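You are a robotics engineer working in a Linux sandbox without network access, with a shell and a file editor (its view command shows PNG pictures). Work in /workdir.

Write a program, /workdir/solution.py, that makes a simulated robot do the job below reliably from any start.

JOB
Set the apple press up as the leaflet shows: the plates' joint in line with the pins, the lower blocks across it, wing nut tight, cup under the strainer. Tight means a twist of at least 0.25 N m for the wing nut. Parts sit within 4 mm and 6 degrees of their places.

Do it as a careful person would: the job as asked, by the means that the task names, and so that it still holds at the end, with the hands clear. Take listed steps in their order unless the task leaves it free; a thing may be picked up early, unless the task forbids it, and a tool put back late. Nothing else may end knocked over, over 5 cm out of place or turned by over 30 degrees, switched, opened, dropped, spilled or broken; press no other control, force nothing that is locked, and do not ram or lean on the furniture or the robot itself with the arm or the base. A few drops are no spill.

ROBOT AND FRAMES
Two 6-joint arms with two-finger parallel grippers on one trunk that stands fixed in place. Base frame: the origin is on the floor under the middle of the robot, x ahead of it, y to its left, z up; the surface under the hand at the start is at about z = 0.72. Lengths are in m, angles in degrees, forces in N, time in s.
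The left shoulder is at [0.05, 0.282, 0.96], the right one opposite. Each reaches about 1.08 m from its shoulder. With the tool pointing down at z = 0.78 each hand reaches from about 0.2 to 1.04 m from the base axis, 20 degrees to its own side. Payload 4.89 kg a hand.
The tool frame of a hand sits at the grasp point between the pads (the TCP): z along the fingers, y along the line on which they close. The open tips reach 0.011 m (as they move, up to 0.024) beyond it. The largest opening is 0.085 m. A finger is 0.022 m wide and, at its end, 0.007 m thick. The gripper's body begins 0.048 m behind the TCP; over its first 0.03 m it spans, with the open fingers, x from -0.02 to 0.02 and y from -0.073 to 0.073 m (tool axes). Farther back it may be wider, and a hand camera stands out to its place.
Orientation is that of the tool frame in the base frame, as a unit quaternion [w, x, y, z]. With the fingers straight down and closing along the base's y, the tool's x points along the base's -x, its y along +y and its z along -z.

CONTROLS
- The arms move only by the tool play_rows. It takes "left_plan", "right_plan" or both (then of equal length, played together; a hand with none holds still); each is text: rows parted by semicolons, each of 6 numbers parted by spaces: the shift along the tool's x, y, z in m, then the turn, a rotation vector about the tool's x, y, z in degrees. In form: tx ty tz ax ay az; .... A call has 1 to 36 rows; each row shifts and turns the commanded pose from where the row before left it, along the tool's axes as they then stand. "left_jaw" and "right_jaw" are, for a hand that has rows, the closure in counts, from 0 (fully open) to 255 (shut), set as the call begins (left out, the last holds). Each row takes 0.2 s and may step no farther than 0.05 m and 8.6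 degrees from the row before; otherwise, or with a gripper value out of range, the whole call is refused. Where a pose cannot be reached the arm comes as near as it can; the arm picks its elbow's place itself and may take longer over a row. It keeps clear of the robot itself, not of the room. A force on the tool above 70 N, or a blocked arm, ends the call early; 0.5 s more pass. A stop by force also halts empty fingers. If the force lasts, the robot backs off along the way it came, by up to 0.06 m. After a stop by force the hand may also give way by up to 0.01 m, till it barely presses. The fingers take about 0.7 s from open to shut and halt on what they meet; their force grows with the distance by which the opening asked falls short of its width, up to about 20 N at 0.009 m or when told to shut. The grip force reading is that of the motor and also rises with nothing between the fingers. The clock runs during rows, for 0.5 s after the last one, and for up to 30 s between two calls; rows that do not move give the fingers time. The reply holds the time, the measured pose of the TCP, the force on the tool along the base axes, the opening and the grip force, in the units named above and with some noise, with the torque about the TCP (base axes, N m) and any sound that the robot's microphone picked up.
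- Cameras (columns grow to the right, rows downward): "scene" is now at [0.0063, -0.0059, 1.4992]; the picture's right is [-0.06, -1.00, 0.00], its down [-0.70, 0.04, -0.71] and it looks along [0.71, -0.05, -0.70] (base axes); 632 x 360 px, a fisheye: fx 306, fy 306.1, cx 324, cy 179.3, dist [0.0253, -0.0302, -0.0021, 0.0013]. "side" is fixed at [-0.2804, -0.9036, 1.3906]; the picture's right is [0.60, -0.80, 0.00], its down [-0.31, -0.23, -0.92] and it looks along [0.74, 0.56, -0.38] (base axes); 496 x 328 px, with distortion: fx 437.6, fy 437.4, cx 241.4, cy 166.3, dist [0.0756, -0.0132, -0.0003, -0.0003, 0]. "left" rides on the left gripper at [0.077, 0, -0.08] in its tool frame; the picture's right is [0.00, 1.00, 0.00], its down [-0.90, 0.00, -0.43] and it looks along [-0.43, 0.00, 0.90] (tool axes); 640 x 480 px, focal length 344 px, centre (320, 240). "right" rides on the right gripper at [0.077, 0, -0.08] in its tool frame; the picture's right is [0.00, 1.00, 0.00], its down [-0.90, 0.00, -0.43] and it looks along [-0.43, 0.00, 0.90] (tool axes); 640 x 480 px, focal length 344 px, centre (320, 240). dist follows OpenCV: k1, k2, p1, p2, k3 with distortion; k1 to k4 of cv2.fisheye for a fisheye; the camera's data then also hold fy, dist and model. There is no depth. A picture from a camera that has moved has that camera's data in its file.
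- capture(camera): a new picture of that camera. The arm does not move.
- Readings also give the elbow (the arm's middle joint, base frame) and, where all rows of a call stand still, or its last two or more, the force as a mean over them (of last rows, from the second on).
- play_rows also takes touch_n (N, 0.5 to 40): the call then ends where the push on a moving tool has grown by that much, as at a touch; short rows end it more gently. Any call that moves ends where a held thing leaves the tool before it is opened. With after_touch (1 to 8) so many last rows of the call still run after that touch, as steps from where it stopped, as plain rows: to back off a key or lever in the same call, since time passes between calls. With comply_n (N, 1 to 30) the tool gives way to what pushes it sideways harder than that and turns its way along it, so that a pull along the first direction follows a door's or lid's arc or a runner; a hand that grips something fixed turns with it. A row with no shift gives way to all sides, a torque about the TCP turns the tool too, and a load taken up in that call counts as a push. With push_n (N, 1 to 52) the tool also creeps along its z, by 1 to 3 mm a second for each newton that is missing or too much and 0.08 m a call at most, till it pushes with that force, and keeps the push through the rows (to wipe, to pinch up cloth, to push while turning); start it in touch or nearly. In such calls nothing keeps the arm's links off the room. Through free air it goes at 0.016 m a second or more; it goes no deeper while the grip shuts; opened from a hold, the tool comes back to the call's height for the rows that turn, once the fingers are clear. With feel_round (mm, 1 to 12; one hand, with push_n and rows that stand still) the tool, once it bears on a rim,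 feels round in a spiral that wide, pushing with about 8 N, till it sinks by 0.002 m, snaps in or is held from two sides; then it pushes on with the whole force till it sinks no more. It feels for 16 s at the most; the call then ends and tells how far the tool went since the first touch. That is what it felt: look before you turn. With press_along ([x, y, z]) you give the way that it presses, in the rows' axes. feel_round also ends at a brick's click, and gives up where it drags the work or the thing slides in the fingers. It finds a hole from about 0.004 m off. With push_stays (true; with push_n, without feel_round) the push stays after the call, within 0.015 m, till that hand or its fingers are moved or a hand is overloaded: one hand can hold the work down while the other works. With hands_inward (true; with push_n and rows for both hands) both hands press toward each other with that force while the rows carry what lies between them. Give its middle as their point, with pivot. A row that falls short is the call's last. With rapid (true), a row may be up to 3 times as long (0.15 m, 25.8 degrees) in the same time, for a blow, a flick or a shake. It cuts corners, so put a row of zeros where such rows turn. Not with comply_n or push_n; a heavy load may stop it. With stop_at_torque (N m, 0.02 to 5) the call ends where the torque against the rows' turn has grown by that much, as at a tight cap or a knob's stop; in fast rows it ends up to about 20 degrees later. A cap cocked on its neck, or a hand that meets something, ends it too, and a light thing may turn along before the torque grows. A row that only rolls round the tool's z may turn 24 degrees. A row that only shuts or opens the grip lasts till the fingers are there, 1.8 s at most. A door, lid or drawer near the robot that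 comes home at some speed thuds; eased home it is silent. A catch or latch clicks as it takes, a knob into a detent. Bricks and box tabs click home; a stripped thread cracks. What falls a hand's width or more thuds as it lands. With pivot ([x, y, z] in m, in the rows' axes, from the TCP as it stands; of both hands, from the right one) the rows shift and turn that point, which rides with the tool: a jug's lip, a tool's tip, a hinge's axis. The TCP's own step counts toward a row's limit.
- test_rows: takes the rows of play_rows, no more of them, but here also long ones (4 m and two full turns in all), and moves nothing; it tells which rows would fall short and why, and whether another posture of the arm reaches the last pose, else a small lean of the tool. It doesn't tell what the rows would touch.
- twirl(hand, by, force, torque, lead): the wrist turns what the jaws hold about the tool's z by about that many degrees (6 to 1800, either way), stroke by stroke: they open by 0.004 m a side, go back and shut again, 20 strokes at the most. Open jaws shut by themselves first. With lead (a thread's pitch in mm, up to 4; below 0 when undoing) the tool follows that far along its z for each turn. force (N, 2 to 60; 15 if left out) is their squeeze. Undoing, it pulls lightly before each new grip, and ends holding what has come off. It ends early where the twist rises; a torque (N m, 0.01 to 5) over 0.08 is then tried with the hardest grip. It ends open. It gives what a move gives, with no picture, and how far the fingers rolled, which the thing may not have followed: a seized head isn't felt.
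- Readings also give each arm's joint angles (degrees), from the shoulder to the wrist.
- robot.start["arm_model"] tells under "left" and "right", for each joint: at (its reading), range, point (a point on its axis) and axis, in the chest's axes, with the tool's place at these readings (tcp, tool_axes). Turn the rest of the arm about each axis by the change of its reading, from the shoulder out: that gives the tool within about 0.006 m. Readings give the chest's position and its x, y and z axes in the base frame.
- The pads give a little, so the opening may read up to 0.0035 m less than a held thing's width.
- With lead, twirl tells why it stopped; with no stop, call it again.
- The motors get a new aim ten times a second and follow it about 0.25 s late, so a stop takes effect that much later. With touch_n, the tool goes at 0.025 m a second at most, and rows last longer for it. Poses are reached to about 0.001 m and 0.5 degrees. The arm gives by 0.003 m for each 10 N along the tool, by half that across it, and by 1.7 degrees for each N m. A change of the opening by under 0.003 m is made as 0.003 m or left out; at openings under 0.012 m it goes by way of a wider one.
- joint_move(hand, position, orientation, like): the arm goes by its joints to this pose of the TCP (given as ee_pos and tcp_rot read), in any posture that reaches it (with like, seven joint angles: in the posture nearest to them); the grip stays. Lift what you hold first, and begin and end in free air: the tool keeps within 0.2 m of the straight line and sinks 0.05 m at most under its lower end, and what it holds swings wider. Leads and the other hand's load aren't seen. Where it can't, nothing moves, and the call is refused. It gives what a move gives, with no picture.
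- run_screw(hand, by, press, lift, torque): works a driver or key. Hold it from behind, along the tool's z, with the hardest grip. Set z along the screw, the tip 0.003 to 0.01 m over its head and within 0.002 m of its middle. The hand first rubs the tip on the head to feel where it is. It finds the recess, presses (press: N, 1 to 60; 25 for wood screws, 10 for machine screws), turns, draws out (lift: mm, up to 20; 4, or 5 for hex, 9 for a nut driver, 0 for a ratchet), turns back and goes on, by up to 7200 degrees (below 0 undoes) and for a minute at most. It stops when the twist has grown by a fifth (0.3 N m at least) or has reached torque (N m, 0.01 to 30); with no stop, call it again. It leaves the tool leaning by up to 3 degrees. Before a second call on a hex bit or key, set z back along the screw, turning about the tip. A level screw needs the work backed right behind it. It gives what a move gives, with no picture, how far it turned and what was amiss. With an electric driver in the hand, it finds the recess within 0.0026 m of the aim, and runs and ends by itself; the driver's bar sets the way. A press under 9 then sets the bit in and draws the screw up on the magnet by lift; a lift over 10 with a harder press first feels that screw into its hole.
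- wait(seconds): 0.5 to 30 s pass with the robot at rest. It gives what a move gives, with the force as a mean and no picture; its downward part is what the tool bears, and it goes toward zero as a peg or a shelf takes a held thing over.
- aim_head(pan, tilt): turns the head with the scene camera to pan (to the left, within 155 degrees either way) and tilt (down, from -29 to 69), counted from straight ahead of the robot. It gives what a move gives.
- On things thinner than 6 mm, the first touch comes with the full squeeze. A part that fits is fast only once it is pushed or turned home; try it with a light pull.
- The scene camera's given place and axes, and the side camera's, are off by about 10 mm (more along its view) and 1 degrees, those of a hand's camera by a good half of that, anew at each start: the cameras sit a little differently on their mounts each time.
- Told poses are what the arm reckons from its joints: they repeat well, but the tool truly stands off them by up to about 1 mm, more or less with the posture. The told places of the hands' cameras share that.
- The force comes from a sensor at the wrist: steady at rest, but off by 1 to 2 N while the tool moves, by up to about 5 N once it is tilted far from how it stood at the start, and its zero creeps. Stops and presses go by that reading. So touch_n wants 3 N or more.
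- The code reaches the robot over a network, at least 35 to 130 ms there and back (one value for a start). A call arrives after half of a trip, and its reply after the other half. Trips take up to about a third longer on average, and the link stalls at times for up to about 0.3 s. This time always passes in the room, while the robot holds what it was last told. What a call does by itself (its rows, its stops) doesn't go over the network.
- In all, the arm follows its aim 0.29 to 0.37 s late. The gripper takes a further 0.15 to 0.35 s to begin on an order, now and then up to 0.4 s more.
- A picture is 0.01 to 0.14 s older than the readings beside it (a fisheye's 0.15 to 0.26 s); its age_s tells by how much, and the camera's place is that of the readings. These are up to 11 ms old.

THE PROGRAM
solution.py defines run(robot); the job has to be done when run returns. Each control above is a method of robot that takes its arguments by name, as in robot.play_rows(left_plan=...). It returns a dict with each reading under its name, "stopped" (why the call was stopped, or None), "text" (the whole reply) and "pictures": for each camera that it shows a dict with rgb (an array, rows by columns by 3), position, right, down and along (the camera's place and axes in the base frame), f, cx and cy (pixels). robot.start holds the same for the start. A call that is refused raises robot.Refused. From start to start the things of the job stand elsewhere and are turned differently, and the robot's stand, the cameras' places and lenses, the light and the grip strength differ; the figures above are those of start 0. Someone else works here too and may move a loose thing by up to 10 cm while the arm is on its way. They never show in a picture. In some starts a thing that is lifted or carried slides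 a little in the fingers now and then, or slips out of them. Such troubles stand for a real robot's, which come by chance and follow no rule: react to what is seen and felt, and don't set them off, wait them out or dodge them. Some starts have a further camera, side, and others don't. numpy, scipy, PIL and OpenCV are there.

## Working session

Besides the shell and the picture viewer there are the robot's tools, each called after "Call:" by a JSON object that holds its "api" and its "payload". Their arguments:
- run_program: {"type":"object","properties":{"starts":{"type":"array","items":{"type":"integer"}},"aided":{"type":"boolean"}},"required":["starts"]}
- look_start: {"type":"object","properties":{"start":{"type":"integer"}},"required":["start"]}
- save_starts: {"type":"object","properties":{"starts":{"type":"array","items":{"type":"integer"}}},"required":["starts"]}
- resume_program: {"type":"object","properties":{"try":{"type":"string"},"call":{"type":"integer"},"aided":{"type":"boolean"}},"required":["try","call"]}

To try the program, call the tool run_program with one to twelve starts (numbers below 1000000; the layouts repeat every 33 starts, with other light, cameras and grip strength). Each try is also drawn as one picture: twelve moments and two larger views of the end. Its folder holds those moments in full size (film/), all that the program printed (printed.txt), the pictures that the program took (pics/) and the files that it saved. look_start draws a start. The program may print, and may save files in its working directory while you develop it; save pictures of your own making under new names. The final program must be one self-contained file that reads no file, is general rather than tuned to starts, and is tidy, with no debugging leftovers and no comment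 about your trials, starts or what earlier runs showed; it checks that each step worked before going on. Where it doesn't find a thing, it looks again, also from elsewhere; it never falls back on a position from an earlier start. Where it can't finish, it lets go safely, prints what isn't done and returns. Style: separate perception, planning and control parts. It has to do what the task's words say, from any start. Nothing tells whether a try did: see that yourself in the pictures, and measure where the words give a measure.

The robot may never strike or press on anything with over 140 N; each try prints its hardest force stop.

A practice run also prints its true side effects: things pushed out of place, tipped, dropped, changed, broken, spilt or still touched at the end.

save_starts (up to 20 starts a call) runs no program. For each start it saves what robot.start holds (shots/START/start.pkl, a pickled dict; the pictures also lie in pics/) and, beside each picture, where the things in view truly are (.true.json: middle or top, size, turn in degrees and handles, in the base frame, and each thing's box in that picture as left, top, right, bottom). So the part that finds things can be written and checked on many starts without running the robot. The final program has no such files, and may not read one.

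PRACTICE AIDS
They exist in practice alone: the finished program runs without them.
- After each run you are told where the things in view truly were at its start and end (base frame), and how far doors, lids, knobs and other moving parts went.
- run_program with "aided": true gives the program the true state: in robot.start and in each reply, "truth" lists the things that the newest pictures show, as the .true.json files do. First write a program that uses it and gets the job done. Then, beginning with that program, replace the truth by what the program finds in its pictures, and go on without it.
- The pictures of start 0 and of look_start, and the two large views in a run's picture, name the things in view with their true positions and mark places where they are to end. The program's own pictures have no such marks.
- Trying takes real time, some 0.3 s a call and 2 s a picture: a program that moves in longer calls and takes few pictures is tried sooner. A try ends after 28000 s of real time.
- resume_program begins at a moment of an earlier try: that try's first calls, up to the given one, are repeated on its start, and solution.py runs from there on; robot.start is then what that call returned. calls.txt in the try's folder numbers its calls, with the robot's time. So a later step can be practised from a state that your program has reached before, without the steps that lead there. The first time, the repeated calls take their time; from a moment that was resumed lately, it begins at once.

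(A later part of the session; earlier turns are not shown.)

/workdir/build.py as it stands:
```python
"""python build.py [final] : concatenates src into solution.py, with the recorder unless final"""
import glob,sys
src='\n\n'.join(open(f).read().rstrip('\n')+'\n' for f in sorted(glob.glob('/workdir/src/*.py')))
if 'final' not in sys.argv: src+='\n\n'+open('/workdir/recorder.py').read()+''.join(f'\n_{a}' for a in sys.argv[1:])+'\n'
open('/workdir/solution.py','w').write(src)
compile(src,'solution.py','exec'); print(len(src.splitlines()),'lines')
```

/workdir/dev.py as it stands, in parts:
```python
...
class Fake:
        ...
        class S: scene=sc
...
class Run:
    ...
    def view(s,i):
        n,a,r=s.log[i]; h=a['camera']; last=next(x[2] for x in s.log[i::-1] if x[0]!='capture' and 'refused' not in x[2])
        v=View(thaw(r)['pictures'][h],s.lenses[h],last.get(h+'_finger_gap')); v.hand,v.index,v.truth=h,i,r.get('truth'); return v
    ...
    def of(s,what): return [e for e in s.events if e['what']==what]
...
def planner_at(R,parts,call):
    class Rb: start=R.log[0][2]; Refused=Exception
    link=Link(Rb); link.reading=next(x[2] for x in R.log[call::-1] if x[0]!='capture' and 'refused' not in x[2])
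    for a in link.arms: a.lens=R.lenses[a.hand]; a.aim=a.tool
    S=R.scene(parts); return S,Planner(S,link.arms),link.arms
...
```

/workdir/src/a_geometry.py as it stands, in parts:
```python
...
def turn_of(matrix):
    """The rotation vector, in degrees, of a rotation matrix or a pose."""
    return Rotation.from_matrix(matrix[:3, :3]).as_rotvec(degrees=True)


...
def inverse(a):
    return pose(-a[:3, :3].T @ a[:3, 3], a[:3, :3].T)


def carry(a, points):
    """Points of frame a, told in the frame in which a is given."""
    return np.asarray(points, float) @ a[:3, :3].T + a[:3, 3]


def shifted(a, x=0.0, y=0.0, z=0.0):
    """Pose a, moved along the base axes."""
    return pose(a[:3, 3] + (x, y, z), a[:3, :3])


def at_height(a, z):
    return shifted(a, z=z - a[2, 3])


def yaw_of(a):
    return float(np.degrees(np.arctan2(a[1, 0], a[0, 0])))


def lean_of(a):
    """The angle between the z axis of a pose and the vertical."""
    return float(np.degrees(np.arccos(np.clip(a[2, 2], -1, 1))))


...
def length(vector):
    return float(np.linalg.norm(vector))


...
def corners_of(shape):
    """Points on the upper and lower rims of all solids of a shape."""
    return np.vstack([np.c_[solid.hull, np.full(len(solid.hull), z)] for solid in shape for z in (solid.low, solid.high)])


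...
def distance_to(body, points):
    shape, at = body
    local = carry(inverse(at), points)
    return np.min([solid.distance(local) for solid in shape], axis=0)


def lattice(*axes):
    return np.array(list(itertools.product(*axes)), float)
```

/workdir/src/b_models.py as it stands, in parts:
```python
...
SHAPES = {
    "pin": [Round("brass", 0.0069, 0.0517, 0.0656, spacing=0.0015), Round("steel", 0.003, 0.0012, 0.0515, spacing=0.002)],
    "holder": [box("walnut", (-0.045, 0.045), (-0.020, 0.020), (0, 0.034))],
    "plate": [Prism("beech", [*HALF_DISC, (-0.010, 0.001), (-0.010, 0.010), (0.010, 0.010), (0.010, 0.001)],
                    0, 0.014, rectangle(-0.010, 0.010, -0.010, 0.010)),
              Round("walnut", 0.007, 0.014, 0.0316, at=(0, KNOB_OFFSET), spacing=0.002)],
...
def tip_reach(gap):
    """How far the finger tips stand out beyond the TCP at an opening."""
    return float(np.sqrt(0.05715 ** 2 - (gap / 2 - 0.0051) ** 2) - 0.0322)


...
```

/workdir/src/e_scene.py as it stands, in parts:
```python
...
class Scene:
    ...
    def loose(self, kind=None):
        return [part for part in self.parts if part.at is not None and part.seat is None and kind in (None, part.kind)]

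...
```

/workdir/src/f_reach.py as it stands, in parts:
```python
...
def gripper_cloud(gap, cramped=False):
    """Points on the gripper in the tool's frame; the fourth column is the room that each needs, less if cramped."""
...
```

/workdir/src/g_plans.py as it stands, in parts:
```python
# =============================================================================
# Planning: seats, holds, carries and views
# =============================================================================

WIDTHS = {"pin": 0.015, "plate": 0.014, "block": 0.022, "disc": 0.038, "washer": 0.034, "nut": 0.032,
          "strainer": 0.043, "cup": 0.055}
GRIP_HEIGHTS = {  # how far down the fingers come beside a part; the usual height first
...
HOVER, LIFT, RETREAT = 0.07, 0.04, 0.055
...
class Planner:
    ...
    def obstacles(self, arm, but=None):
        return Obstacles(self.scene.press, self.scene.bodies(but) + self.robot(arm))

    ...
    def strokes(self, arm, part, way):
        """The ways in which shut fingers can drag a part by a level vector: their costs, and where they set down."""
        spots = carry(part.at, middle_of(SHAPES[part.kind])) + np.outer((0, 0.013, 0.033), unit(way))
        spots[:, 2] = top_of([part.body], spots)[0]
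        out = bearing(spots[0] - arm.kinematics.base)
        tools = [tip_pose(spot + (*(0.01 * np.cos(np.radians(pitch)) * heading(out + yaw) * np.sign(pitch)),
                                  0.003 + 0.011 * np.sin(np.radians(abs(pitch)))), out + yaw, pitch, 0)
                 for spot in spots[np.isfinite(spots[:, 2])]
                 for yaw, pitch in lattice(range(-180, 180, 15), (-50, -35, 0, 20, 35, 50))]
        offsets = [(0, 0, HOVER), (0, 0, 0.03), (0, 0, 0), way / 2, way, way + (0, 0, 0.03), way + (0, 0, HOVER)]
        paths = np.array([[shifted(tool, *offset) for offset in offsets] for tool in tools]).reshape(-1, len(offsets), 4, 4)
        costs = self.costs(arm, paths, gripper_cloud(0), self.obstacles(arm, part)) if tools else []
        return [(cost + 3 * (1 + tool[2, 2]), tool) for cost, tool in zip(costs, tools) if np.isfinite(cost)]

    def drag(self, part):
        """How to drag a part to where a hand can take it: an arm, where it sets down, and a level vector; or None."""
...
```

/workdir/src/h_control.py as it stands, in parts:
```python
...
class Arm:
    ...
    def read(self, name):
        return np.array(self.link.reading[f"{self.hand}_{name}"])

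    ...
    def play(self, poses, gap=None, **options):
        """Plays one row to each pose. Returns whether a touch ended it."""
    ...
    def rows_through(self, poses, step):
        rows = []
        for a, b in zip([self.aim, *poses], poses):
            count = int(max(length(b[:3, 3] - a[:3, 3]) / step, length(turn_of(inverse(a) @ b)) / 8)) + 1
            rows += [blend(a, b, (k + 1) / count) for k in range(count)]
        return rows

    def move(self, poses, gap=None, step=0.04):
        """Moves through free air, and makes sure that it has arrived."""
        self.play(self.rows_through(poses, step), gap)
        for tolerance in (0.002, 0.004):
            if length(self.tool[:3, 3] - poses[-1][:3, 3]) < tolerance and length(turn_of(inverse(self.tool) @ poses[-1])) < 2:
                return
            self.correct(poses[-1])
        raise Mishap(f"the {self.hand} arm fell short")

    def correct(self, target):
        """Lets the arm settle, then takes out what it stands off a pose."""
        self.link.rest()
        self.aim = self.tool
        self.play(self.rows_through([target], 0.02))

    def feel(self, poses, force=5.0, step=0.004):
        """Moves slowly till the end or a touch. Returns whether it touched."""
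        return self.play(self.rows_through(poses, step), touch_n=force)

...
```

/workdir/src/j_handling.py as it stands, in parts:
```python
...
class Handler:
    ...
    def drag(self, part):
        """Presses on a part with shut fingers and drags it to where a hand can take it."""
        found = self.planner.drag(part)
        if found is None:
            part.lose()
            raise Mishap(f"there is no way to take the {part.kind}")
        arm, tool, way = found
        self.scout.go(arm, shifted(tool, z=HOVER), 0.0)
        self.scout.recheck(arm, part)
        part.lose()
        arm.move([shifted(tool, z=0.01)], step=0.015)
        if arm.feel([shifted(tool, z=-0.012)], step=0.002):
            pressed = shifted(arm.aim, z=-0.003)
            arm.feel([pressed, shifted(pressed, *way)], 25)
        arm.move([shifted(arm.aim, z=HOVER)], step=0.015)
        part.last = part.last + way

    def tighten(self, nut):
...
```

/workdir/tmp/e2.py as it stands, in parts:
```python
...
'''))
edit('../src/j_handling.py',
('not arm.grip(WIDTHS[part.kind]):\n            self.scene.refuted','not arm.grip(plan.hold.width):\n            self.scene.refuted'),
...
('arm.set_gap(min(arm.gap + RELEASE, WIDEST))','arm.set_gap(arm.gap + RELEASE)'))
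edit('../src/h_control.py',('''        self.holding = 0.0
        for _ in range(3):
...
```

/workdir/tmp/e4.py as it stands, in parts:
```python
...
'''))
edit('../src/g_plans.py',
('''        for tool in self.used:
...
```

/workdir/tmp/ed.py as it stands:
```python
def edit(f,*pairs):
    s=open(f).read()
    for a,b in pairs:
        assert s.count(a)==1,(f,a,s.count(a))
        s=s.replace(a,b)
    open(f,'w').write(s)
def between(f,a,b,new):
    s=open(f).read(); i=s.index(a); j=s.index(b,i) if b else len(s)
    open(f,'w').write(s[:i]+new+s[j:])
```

```bash
cd /workdir; cat tmp/calls.py; for r in 33:160:200 34:400:528 36:150:215 40:50:125 42:135:175; do IFS=: read s a b <<<$r; echo == $s; awk -v a=$a -v b=$b '{n=substr($1,2)+0} n>=a&&n<=b' runs/029_start$s/debug.txt | cut -c1-170; done
```

```text
"""calls.py RUN a b : brief listing of calls"""
import sys; sys.path.insert(0,'/workdir')
from dev import *
L=load_log(sys.argv[1])
for i in range(int(sys.argv[2]),int(sys.argv[3])+1):
    n,a,r=L[i]
    if n=='capture': print(i,'capture',a['camera']); continue
    if 'refused' in r: print(i,n,r); continue
    h=next((h for h in('left','right') if h+'_plan' in a),None)
    if h: last=h
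    h=h or globals().get('last','left')
    rows=len(a.get(h+'_plan','').split(';')) if h+'_plan' in a else 0
    print(i,n[:4],h[0],rows,{k:v for k,v in a.items() if 'plan' not in k},'t',round(r['time_s'],1),np.round(r[h+'_ee_pos'],4),'gap',r[h+'_finger_gap'],'F',r[h+'_force'],(r['stopped'] or '')[:70], [x for x in r['text'].splitlines() if 'sound' in x.lower() or 'heard' in x.lower()])
== 33
[163]    sits 0.93 [-0.9  0.1 -0.3] [ 0.  -0.  -0.6] miss 0.16
[163] plan right the right lower block 1.85 lean 20  [400. -93.   0.] [ 0.  0. 87.]
[179] Trying again: the block was not in the fingers.
[185] search block False [182, 185] [346. -24.  -0.] [ 0.  0. 85.]
[185] plan right the right lower block 1.82 lean 20  [532.  57.   0.] [ -0.  -0. 103.]
[199]    held 1 False 0.59 [ 0.1  0.  -0.1] [-0.   0.1 -0. ]
== 34
[402] wrench 2167 (np.float64(2192.2690648742728), True) of 2250
[404] plan right the strainer 1.23 lean 0  [342. -47.  -1.] [ -0.  -0. 120.]
[414] let go 0.0184 [250. -15.  99.] [-167.   67.   -0.]
[417] Trying again: the part has slipped out of the fingers.
[426]    anchor [-0.3 -0.2 -0. ] [ 0.1 -0.1  0. ]
[429]    anchor [-0.1 -0.9  0. ] [ 0.1 -0.1 -0. ]
[429]    examine [241. -77.  21.] [   0. -180.   -0.] [426, 429] [242. -78.  20.] [  0. 180.   0.]
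[429] search strainer True [420, 423, 426, 429] [242. -78.  20.] [  0. 180.   0.]
[429] plan left the strainer on a free spot 5.83 lean 136 cramped [242. -78.  20.] [-174.  -46.   -0.]
[447]    held 1 False 0.72 [ 0.2  0.1 -1.5] [-0.1  0.   0. ]
[454]    lower the strainer on a free spot True [ 0.1 -0.3 -0.7]
[469]    anchor [-0.8 -0.   0.6] [-0. -0. -0.]
[472]    anchor [ 0.4 -0.6 -1.2] [0.1 0.  0. ]
[472]    examine [ -22. -213.   -0.] [-0. -0. 90.] [469, 472] [ -22. -214.   -1.] [-0. -0. 90.]
[472] search strainer True [461, 466, 469, 472] [ -22. -214.   -1.] [-0. -0. 90.]
[472] Trying again: the strainer has not stayed where it was put.
[472] plan left the strainer 1.39 lean 12  [ -22. -214.   -1.] [-0. -0. 90.]
[484]    held 1 False 0.76 [ 0.5 -0.   0.5] [ 0.  -0.5  0. ]
[491]    lower the strainer True [ 0.4  0.2 -1.4]
[495]    sits 0.8 [-1.  -0.3  0.3] [-0.  -0.  -0.2] miss 0.26
[495] plan right the cup 1.49 lean 30  [ 390. -167.    0.] [ 0.  0. 15.]
[513]    held 1 False 0.69 [ 0.2 -0.1  0.4] [ 0.2 -0.8  0. ]
[521]    lower the cup True [ 0.1 -0.1  0.7]
[525]    sits 0.59 [ 0.3 -0.6  0.4] [-0.   0.1 -0. ] miss 0.2
[528] The press is set up.
[528] wall 1355 cpu 205
== 36
[150]    held 1 False 0.74 [-0.1 -0.1  1.6] [-0.1 -0.3 -0.1]
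[159]    lower the rear half plate False [10.9 99.4 43.2]
[162]    held 1 True 0.78 [-1.2 -0.2  0.1] [-0.8 -4.  -3.9]
[166]    anchor [-0.   0.5  0.2] [-0.  -0.  -0.1]
[168]    held 2 False 0.69 [-1.7 -0.2  0.4] [-0.9 -4.  -4. ]
[171]    held 1 True 0.69 [ 0.2 -0.2 -0. ] [-0.8 -4.9 -3.8]
[178]    lower the plate on a free spot True [ 0.6  0.2 -0.9]
[182]    sits 0.71 [-0.6  0.2 -1. ] [ 0.   0.1 -0.7] miss 0.26
[182] Trying again: the plate has shifted too far in the fingers.
[182] plan left the rear half plate 2.88 lean 40  [ -50. -240.   -1.] [-0.  0. 59.]
[194]    held 1 False 0.73 [-0.4 -0.   2. ] [ 0.  -0.3 -0.2]
[202]    lower the rear half plate True [-0.3  0.  -0.6]
[206]    sits 0.83 [-0.5  0.2 -0.3] [ 0.  -0.1 -0.1] miss 0.14
[206] plan right the right lower block 1.86 lean 20  [550.  93.   0.] [ 0.  0. 38.]
== 40
[50] calibrated 6 0.77 [ 3.45 -3.15  9.67  0.29  0.16  0.05 -0.3  -1.31 -1.89 -0.05]
[50] missing []
[50] plan left the pin opposite the spout 1.32 lean 10  [-335.  -11.    4.] [-0.  0. 60.]
[60] let go 0.0 [-224.    4.  163.] [-47. 164.   4.]
[63] Trying again: the part has slipped out of the fingers.
[72]    anchor [ 0.3 -0.2  0.1] [ 0.   0.1 -0. ]
[75]    anchor [0. 0. 0.] [0. 0. 0.]
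[75]    examine [-345.  -65.    3.] [-81.  54.  88.] [72, 75] [-343.  -63.    2.] [-84.  52.  88.]
[75] search pin True [66, 69, 72, 75] [-343.  -63.    2.] [-84.  52.  88.]
[75] Dragging pin [-343.  -63.    2.] [-84.  52.  88.]
[83] Trying again: stopped in row 1 (left hand): the force on the tool passed its limit at 81 N (the readings are from after the stop); the commanded pose is now the meas
[94]    anchor [ 0.3 -0.3  0.2] [0.1 0.1 0. ]
[97]    anchor [0. 0. 0.] [0. 0. 0.]
[97]    examine [-345.  -60.    3.] [-84.  52.  89.] [94, 97] [-346.  -59.    3.] [-84.  53.  88.]
[97] search pin True [88, 91, 94, 97] [-346.  -59.    3.] [-84.  53.  88.]
[97] Dragging pin [-346.  -59.    3.] [-84.  53.  88.]
[115]    anchor [-0.3 -0.9 -0.2] [0.  0.  0.1]
[118]    anchor [0. 0. 0.] [0. 0. 0.]
[118]    examine [-319. -135.    3.] [-83.  52.  89.] [115, 118] [-320. -135.    2.] [-84.  52.  89.]
[118] search pin True [109, 112, 115, 118] [-320. -135.    2.] [-84.  52.  89.]
[118] plan left the pin opposite the spout 3.67 lean 52  [-320. -135.    2.] [-84.  52.  89.]
== 42
[136]    lower the rear half plate True [ 0.5 -0.5 -0.4]
[140]    sits 0.76 [ 0.1 -0.2 -0.4] [ 0.  -0.1  0.2] miss 0.11
[140] plan left the front half plate 3.31 lean 40  [-134.  248.    0.] [ 0.  0. 54.]
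[150] Trying again: the plate was not in the fingers.
[156] search plate False [153, 156] [-176.  331.   -0.] [ 0.  0. 64.]
[156] plan left the plate on a free spot 8.53 lean 54 cramped [-176.  331.   -0.] [ 0.  0. 64.]
[171]    held 1 False 0.66 [0.5 0.4 1.4] [ 0.1 -0.1 -0.3]
```

```bash
cd /workdir; python tmp/calls.py 029_start40 76 86; python tmp/calls.py 029_start40 98 107; echo; python tmp/calls.py 029_start36 146 162;  echo; python tmp/calls.py 029_start33 164 180; cat tmp/v1.py
```

```text
76 play l 16 {'left_jaw': 255} t 244.9 [0.7407 0.297  0.8232] gap 0.0 F [-0.7, 0.9, -0.1]  []
77 wait l 0 {'seconds': 0.5} t 246.0 [0.7407 0.2969 0.8233] gap 0.0 F [-0.8, 0.7, -0.1]  []
78 capture left
79 play l 4 {} t 251.2 [0.7402 0.2969 0.7771] gap 0.0 F [-10.4, 1.8, 30.3]  []
80 wait l 0 {'seconds': 0.5} t 252.3 [0.7402 0.2969 0.7771] gap 0.0 F [-10.0, 1.4, 29.8]  []
81 play l 1 {} t 253.2 [0.7403 0.2971 0.7769] gap 0.0 F [-22.9, 3.6, 59.8]  []
82 wait l 0 {'seconds': 0.5} t 254.3 [0.7403 0.2971 0.7768] gap 0.0 F [-23.0, 3.7, 59.6]  []
83 play l 1 {} t 255.2 [0.7423 0.2963 0.7728] gap 0.0 F [0.1, 0.7, 0.3] stopped in row 1 (left hand): the force on the tool passed its limit a []
84 play l 29 {'left_jaw': 0} t 262.0 [0.7271 0.2468 1.1092] gap 0.0851 F [-0.6, 0.3, -0.8]  []
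85 wait l 0 {'seconds': 0.5} t 263.0 [0.7271 0.2468 1.1092] gap 0.0851 F [-0.3, 0.5, -0.8]  []
86 play l 1 {} t 263.9 [0.7278 0.2449 1.1079] gap 0.0851 F [-0.5, 0.7, 0.5]  []
98 play l 14 {'left_jaw': 255} t 333.7 [0.7429 0.2983 0.8232] gap 0.0 F [-0.2, 0.1, -0.4]  []
99 wait l 0 {'seconds': 0.5} t 334.8 [0.7428 0.2983 0.8232] gap 0.0 F [-0.2, 0.4, -0.1]  []
100 play l 1 {} t 335.7 [0.7457 0.2994 0.8236] gap 0.0 F [-0.7, 0.0, -0.5]  []
101 wait l 0 {'seconds': 0.5} t 336.8 [0.7455 0.2992 0.8236] gap 0.0 F [-0.8, 0.3, -0.6]  []
102 capture left
103 play l 4 {} t 341.4 [0.7453 0.2993 0.7632] gap 0.0 F [-0.3, 0.8, 0.2]  []
104 play l 12 {'touch_n': 5.0} t 343.9 [0.7456 0.299  0.7516] gap 0.0 F [-0.2, 0.4, 0.7] stopped in row 10 (left hand): the force on the tool changed by as muc []
105 play l 22 {'touch_n': 25} t 349.0 [0.6717 0.2724 0.7514] gap 0.0 F [1.9, 1.1, 6.9]  []
106 play l 5 {} t 350.8 [0.6705 0.2715 0.8183] gap 0.0 F [0.0, 0.5, -0.5]  []
107 play l 21 {'left_jaw': 0} t 356.0 [0.7985 0.1761 1.1071] gap 0.0851 F [-0.3, 0.4, -0.3]  []

146 play l 3 {'left_jaw': 255} t 353.2 [0.6155 0.0811 0.7601] gap 0.0148 F [-1.6, -0.3, 0.5]  []
147 play l 3 {} t 354.6 [0.6155 0.0811 0.7999] gap 0.0148 F [-2.2, -0.4, -1.2]  []
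148 play l 20 {} t 359.5 [0.887  0.1043 0.9482] gap 0.0148 F [-2.0, -0.1, -1.3]  []
149 wait l 0 {'seconds': 0.5} t 360.6 [0.887  0.1043 0.9479] gap 0.0148 F [-2.2, 0.1, -1.3]  []
150 capture left
151 play l 1 {} t 362.3 [0.8861 0.1042 0.9477] gap 0.0148 F [-1.8, -0.2, -1.2]  []
152 wait l 0 {'seconds': 0.5} t 363.4 [0.8861 0.1042 0.9478] gap 0.0148 F [-1.7, 0.1, -1.1]  []
153 play l 1 {} t 364.3 [0.8862 0.1049 0.9487] gap 0.0148 F [-1.8, 0.7, -1.6]  []
154 play l 26 {'touch_n': 5.0} t 370.4 [0.8856 0.0043 0.9374] gap 0.0148 F [-2.0, 0.5, -0.5]  []
155 play l 3 {'touch_n': 5.0} t 371.7 [0.8743 0.0046 0.9371] gap 0.0148 F [-1.4, -0.3, -0.7]  []
156 wait l 0 {'seconds': 0.5} t 372.8 [0.8744 0.0046 0.9371] gap 0.0148 F [-1.5, -0.3, -0.8]  []
157 play l 1 {} t 373.8 [0.8744 0.0046 0.9372] gap 0.0148 F [-1.4, -0.4, -0.9]  []
158 play l 18 {'touch_n': 5.0} t 376.9 [0.875  0.0048 0.9195] gap 0.0148 F [-1.6, -0.1, 0.1] stopped in row 12 (left hand): the force on the tool changed by as muc []
159 play l 15 {} t 380.7 [0.8855 0.1045 0.9489] gap 0.0148 F [-2.0, -0.8, -0.7]  []
160 play l 1 {} t 381.7 [0.8855 0.1043 0.949 ] gap 0.0148 F [-1.9, -0.9, -0.6]  []
161 wait l 0 {'seconds': 0.5} t 382.8 [0.8855 0.1043 0.949 ] gap 0.0148 F [-1.9, -0.9, -0.8]  []
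162 capture left

164 play l 36 {'left_jaw': 0} t 376.7 [0.4345 0.6339 1.0841] gap 0.0847 F [-0.3, 0.3, -0.6]  []
165 play l 9 {'left_jaw': 0} t 379.2 [0.3171 0.6474 1.1098] gap 0.0847 F [-0.2, 0.7, 0.1]  []
166 wait l 0 {'seconds': 0.5} t 380.3 [0.3172 0.6474 1.1097] gap 0.0847 F [-0.2, 0.5, -0.1]  []
167 play l 1 {} t 381.2 [0.3197 0.6504 1.1085] gap 0.0847 F [-0.2, 0.5, -0.2]  []
168 play r 24 {'right_jaw': 150} t 387.5 [ 0.6693 -0.4044  0.8242] gap 0.0357 F [-0.7, -1.0, 0.1]  []
169 wait r 0 {'seconds': 0.5} t 388.5 [ 0.6693 -0.4044  0.8242] gap 0.0357 F [-0.3, -0.9, 0.1]  []
170 play r 1 {} t 389.4 [ 0.6682 -0.4036  0.8253] gap 0.0357 F [-0.5, -0.9, 0.5]  []
171 wait r 0 {'seconds': 0.5} t 390.5 [ 0.6682 -0.4035  0.8253] gap 0.0357 F [-0.6, -0.9, 0.5]  []
172 capture right
173 play r 1 {} t 391.8 [ 0.6685 -0.4033  0.8011] gap 0.0357 F [-0.2, -1.1, 0.8]  []
174 wait r 0 {'seconds': 0.5} t 392.8 [ 0.6683 -0.4032  0.801 ] gap 0.0357 F [-0.2, -0.9, 0.6]  []
175 play r 1 {} t 393.8 [ 0.6681 -0.4023  0.7944] gap 0.0357 F [-0.2, -1.1, 0.7]  []
176 play r 11 {'touch_n': 5.0} t 396.7 [ 0.6685 -0.4025  0.7556] gap 0.0357 F [0.2, -0.9, 0.9]  []
177 play r 3 {'right_jaw': 255} t 398.6 [ 0.6685 -0.4025  0.7556] gap 0.0 F [0.1, -0.9, 0.5]  []
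178 play r 2 {'right_jaw': 150} t 400.3 [ 0.6685 -0.4025  0.7556] gap 0.0347 F [0.0, -0.5, 0.4]  []
179 play r 4 {} t 401.9 [ 0.6683 -0.4025  0.8253] gap 0.0347 F [0.1, -1.0, -0.3]  []
180 play r 17 {'right_jaw': 0} t 407.2 [ 0.6713 -0.5279  1.0396] gap 0.0851 F [-0.2, 0.3, 0.2]  []
import sys; sys.path.insert(0,'/workdir')
from dev import *
R=Run(sys.argv[1]); ims=[]
for i in map(int,sys.argv[2:]):
    v=R.view(i); im=np.ascontiguousarray(overlay(v,[],1)); cv2.putText(im,str(i),(8,24),0,.8,(0,255,255),2); ims.append(im)
grid(ims,min(len(ims),3 if len(ims)>4 else 2),'/workdir/tmp/o.png')
```

```bash
cd /workdir; python tmp/v1.py 029_start40 72 75 78 88 102 109; cat > tmp/t3.py <<'E'
import sys; sys.path.insert(0,'/workdir')
from dev import *
R=Run('029_start40')
for e in R.of('detect')[:14]:
    print(e['call'],e['views'],[(k,None if at is None else ((inverse(R.press)@at)[:3,3]*1e3).round().tolist(),None if at is None else round(yaw_of(at))) for k,at,l,s in e['after'] if k in('holder','pin')])
for i in (66,72,78,88,102):
    v=R.view(i); print(i,[(t['name'],(carry(inverse(R.press),t['centre'])*1e3).round().tolist(),t['yaw']) for t in v.truth if 'pin' in t['name']])
E
python tmp/t3.py
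```

```text
50 [6, 9, 12, 15, 18, 21, 24, 27, 32, 35, 38, 41, 44, 47, 50] [('holder', [-343.0, 12.0, -1.0], 17), ('pin', [-335.0, -11.0, 4.0], -90), ('pin', [-349.0, 35.0, 4.0], -90)]
53 [53] [('holder', [-344.0, 12.0, -1.0], 17), ('pin', [-337.0, -12.0, 4.0], -90), ('pin', [-351.0, 34.0, 4.0], -90)]
69 [66, 69] [('holder', [-343.0, 13.0, -1.0], 18), ('pin', [-345.0, -65.0, 3.0], 22), ('pin', [-350.0, 36.0, 3.0], -90)]
75 [72, 75] [('holder', [-343.0, 13.0, -1.0], 18), ('pin', [-343.0, -63.0, 2.0], 2), ('pin', [-350.0, 36.0, 3.0], -90)]
78 [78] [('holder', [-343.0, 13.0, -1.0], 18), ('pin', [-343.0, -63.0, 2.0], 2), ('pin', [-350.0, 36.0, 3.0], -90)]
91 [88, 91] [('holder', [-342.0, 20.0, -1.0], 19), ('pin', [-345.0, -60.0, 3.0], 8), ('pin', [-348.0, 45.0, 3.0], -90)]
97 [94, 97] [('holder', [-342.0, 20.0, -1.0], 19), ('pin', [-346.0, -59.0, 3.0], 0), ('pin', [-348.0, 45.0, 3.0], -90)]
102 [102] [('holder', [-342.0, 20.0, -1.0], 19), ('pin', [-346.0, -60.0, 3.0], 0), ('pin', [-348.0, 45.0, 3.0], -90)]
112 [109, 112] [('holder', [-342.0, 20.0, -1.0], 18), ('pin', [-319.0, -135.0, 3.0], 8), ('pin', [-348.0, 46.0, 3.0], -90)]
118 [115, 118] [('holder', [-342.0, 20.0, -1.0], 18), ('pin', [-320.0, -135.0, 2.0], 9), ('pin', [-348.0, 46.0, 3.0], -90)]
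121 [121] [('holder', [-342.0, 20.0, -1.0], 18), ('pin', [-320.0, -135.0, 2.0], 7), ('pin', [-348.0, 46.0, 3.0], -90)]
150 [150] [('holder', [-343.0, 19.0, -1.0], 18), ('pin', [-86.0, 0.0, 105.0], -75), ('pin', [-349.0, 45.0, 3.0], -90)]
178 [178] [('holder', [-343.0, 19.0, -1.0], 18), ('pin', [-86.0, 0.0, 105.0], -75), ('pin', [85.0, -0.0, 104.0], -30)]
201 [201] [('holder', [-343.0, 19.0, -1.0], 18), ('pin', [-86.0, 0.0, 105.0], -75), ('pin', [85.0, -0.0, 104.0], -30)]
66 [('basket pin', [-356.0, -33.0, 5.0], -125.0), ('basket pin', [-350.0, 37.0, 36.0], -72.0), ('pin holder', [-343.0, 14.0, 16.0], 18.0)]
72 [('basket pin', [-356.0, -33.0, 5.0], -125.0), ('basket pin', [-350.0, 37.0, 36.0], -72.0), ('pin holder', [-343.0, 14.0, 16.0], 18.0)]
78 [('basket pin', [-356.0, -33.0, 5.0], -125.0), ('basket pin', [-350.0, 37.0, 36.0], -72.0), ('pin holder', [-343.0, 14.0, 16.0], 18.0)]
88 [('basket pin', [-359.0, -29.0, 5.0], -95.0), ('basket pin', [-349.0, 45.0, 36.0], -56.0), ('pin holder', [-342.0, 21.0, 16.0], 18.0)]
102 [('basket pin', [-359.0, -29.0, 5.0], -95.0), ('basket pin', [-349.0, 45.0, 36.0], -56.0), ('pin holder', [-342.0, 21.0, 16.0], 18.0)]
```

View /workdir/tmp/o.png

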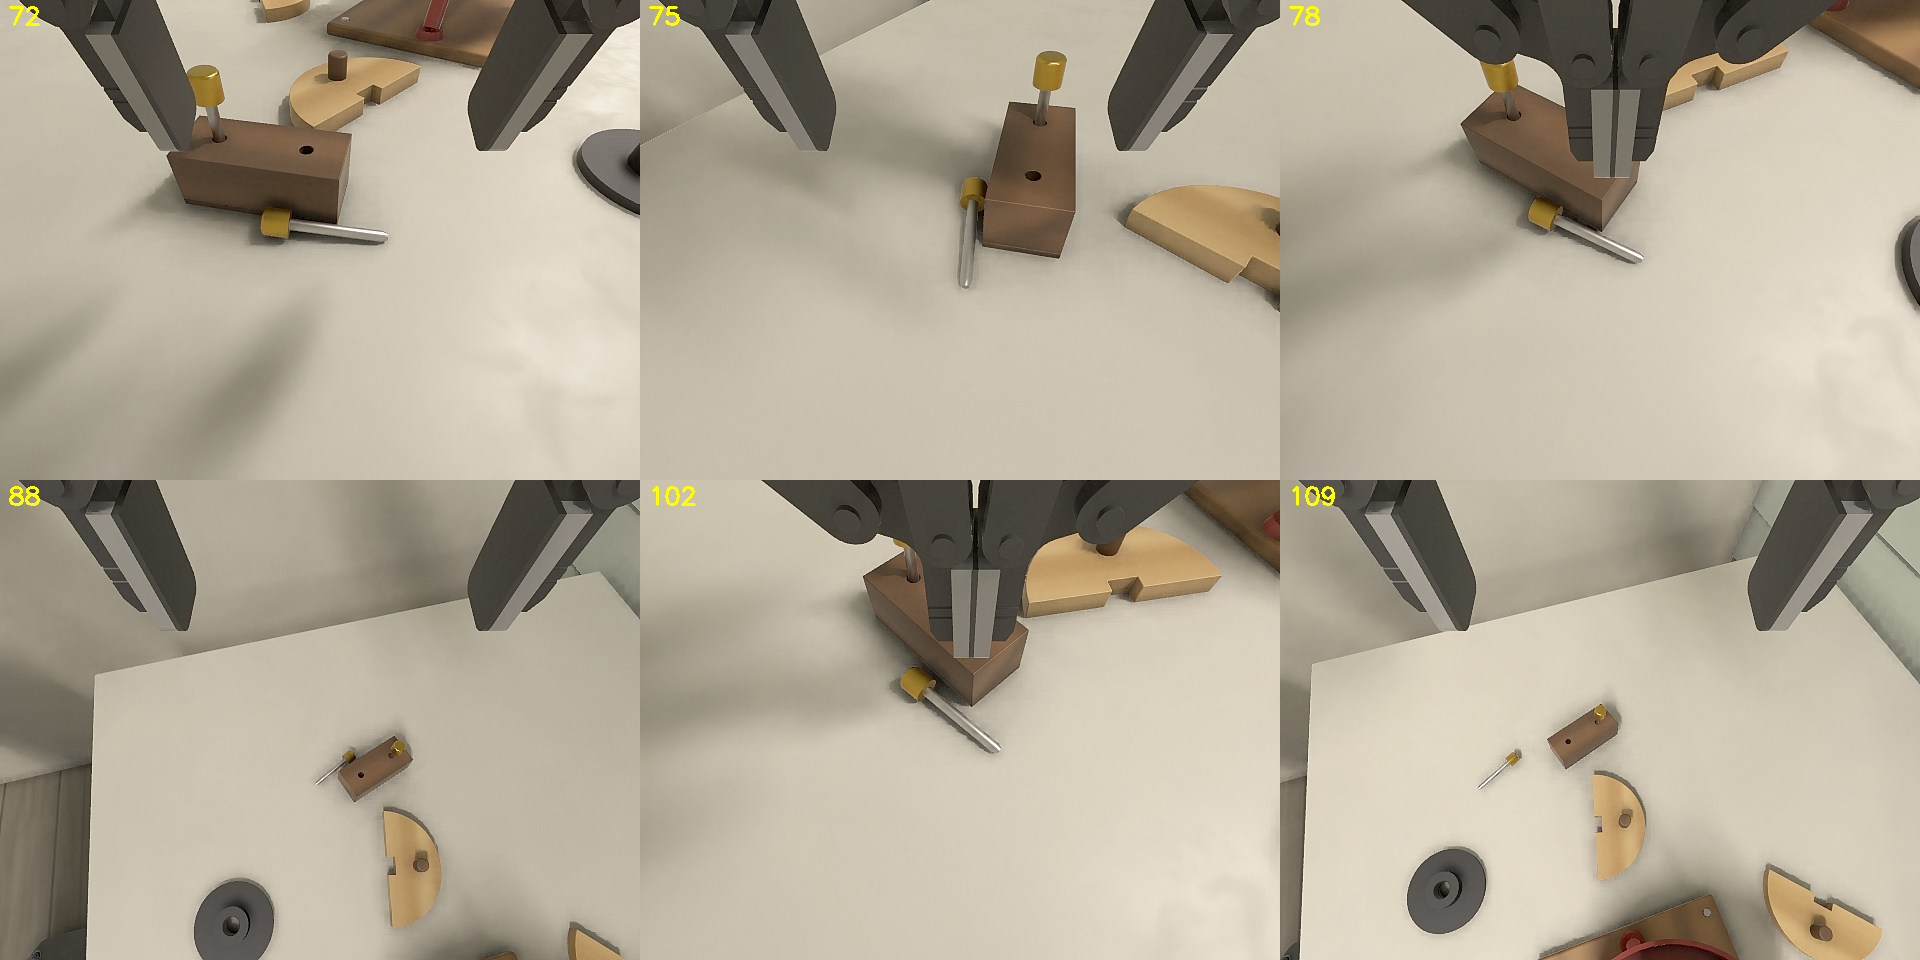

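```bash
cd /workdir; cat > tmp/t3.py <<'E'
import sys; sys.path.insert(0,'/workdir')
from dev import *
R=Run('029_start40')
e=R.of('drag')[0]; S,P,arms=planner_at(R,e['parts'],e['call'])
pin=[p for p in S.loose('pin') if lean_of(p.at)>40][0]; holder=S.loose('holder')[0]
arm,tool,way=P.drag(pin); print(tool.round(4),way)
c=gripper_cloud(0)
for call in (78,79):
    _,_,arms=planner_at(R,e['parts'],call); T=arms[0].tool; print(T[:3,3].round(4),(inverse(tool)@T)[:3,3].round(4))
    for TT in (tool,at_height(T,tool[2,3]),T):
        d=distance_to(holder.body,carry(TT,c[:,:3])); k=d.argmin(); print(' ',d[k].round(4),c[k].round(4))
    print(carry(inverse(T),carry(holder.at,corners_of(SHAPES['holder']))).round(4)[4:])
print(R.log[79][2]['left_wrist_torque'],R.log[79][2]['left_force'],R.log[81][2]['left_wrist_torque'],R.log[81][2]['left_force'])
E
python tmp/t3.py
```

```text
[[-0.7703  0.6377  0.      0.7413]
 [ 0.6377  0.7703  0.      0.2981]
 [ 0.      0.     -1.      0.755 ]
 [ 0.      0.      0.      1.    ]] [-0.07517541 -0.02736161  0.        ]
[0.7407 0.2982 0.8252] [ 0.0005 -0.0003 -0.0702]
  0.001 [-0.011   0.      0.0247  0.001 ]
  0.0016 [-0.011   0.      0.0247  0.001 ]
  0.0467 [-0.011   0.      0.0247  0.001 ]
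[[-0.044  -0.0192  0.0713]
 [-0.0922  0.0568  0.0716]
 [-0.0584  0.0782  0.0717]
 [-0.0102  0.0022  0.0714]]
[0.7402 0.2982 0.779 ] [ 0.0009 -0.0006 -0.024 ]
  0.001 [-0.011   0.      0.0247  0.001 ]
  0.0018 [-0.011   0.007   0.0247  0.001 ]
  0.0019 [-0.011   0.007   0.0247  0.001 ]
[[-0.0441 -0.0188  0.0254]
 [-0.0923  0.0572  0.0266]
 [-0.0585  0.0786  0.0264]
 [-0.0103  0.0026  0.0253]]
[-0.11, -0.11, 0.0] [-10.4, 1.8, 30.3] [-0.15, -0.2, 0.03] [-22.9, 3.6, 59.8]
```

```bash
cd /workdir/tmp; cat > e1.py <<'E'
from ed import *
edit('../src/h_control.py',
('''        """Moves through free air, and makes sure that it has arrived."""
        self.play(self.rows_through(poses, step), gap)
        for tolerance in (0.002, 0.004):
            if length(self.tool[:3, 3] - poses[-1][:3, 3]) < tolerance and length(turn_of(inverse(self.tool) @ poses[-1])) < 2:
                return
''','''        """Moves through free air, and makes sure that it has arrived. It backs away from anything that it meets."""
        rows = [self.aim, *self.rows_through(poses, step)]
        self.play(rows[1:], gap)
        for tolerance in (0.002, 0.004):
            off = inverse(self.tool) @ poses[-1]
            if length(off[:3, 3]) < tolerance and length(turn_of(off)) < 2:
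                return
            if length(self.read("force")) > BUMP:
                self.play(rows[-2::-1][:3])
                raise Mishap(f"the {self.hand} hand has met something")
'''),
('''# =============================================================================


class Mishap''','''# =============================================================================

BUMP = 15  # N, more than a hand bears in free air


class Mishap'''))
edit('../src/j_handling.py',
('''        arm.move([shifted(tool, z=0.01)], step=0.015)
        if arm.feel([shifted(tool, z=-0.012)], step=0.002):
            pressed = shifted(arm.aim, z=-0.003)
            arm.feel([pressed, shifted(pressed, *way)], 25)
        arm.move([shifted(arm.aim, z=HOVER)], step=0.015)
        part.last = part.last + way
''','''        arm.correct(shifted(tool, z=HOVER))
        if arm.feel([shifted(tool, z=-0.012)], step=0.002) and arm.tool[2, 3] < tool[2, 3] + 0.005:
            pressed = shifted(arm.aim, z=-0.003)
            arm.feel([pressed, shifted(pressed, *way)], 25)
            part.last = part.last + way
        arm.move([shifted(arm.aim, z=HOVER)], step=0.015)
'''))
edit('../src/g_plans.py',
('''        costs = self.costs(arm, paths, gripper_cloud(0), self.obstacles(arm, part)) if tools else []
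''','''        cloud = gripper_cloud(0) + (0, 0, 0, 0.002)
        costs = self.costs(arm, paths, cloud, self.obstacles(arm, part)) if tools else []
'''))
E
python e1.py; cd ..; python tmp/t3.py | head -5; grep -l Dragging runs/*/debug.txt | wc -l; cat > tmp/t4.py <<'E'
import sys; sys.path.insert(0,'/workdir')
from dev import *
for f in sorted(glob.glob('/workdir/runs/02[3-9]*/debug.txt')):
    if 'Dragging' not in open(f).read(): continue
    try: R=Run(f.split('/')[3]+'/../'+f.split('/')[3])
    except Exception as x: print(f,x); continue
    seen=[]
    for e in R.of('drag'):
        S,P,arms=planner_at(R,e['parts'],e['call'])
        line=[l for l in open(f) if l.startswith(f"[{e['call']}] Dragging")][0]; kind=line.split()[2]
        xyz=np.array(line.split('[')[2].split(']')[0].split(),float)/1e3
        if any(length(xyz-s)<.005 for s in seen): continue
        seen.append(xyz)
        part=min(S.loose(kind),key=lambda p:length((inverse(S.press)@p.at)[:3,3]-xyz))
        d=P.drag(part); print(R.name,line.strip(),None if d is None else (d[0].hand,round(180-lean_of(d[1])),d[2].round(3)))
E
python tmp/t4.py
```

```text
14
Still running in the background as job /tmp/bash_jobs.1000/d4b0342716f2 (pid 9132).Traceback (most recent call last):
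  File "/workdir/tmp/t3.py", line 6, in <module>
    arm,tool,way=P.drag(pin); print(tool.round(4),way)
    ^^^^^^^^^^^^
TypeError: cannot unpack non-iterable NoneType object
```

```bash
kill -- -$(cat /tmp/bash_jobs.1000/d4b0342716f2/pid); cat /tmp/bash_jobs.1000/d4b0342716f2/stdout; cd /workdir/tmp; cat > e1.py <<'E'
from ed import *
edit('../src/g_plans.py',
('''        cloud = gripper_cloud(0) + (0, 0, 0, 0.002)
''','''        tips = lattice((-0.011, 0.011), np.linspace(-0.007, 0.007, 7), [tip_reach(0)], [0.002])
        cloud = np.vstack([gripper_cloud(0), tips])
'''))
E
python e1.py; cd ..; timeout 300 python tmp/t3.py | head -5
```

```text
14
[[ 0.7239 -0.6377 -0.2635  0.7406]
 [-0.5992 -0.7703  0.2181  0.2987]
 [-0.342   0.     -0.9397  0.7573]
 [ 0.      0.      0.      1.    ]] [-0.07517541 -0.02736161  0.        ]
[0.7407 0.2982 0.8252] [-0.0229  0.0003 -0.0639]
```

```bash
cd /workdir; python build.py TIP=2 'ONLY=("strainer","cup")'
```

```text
2650 lines
```

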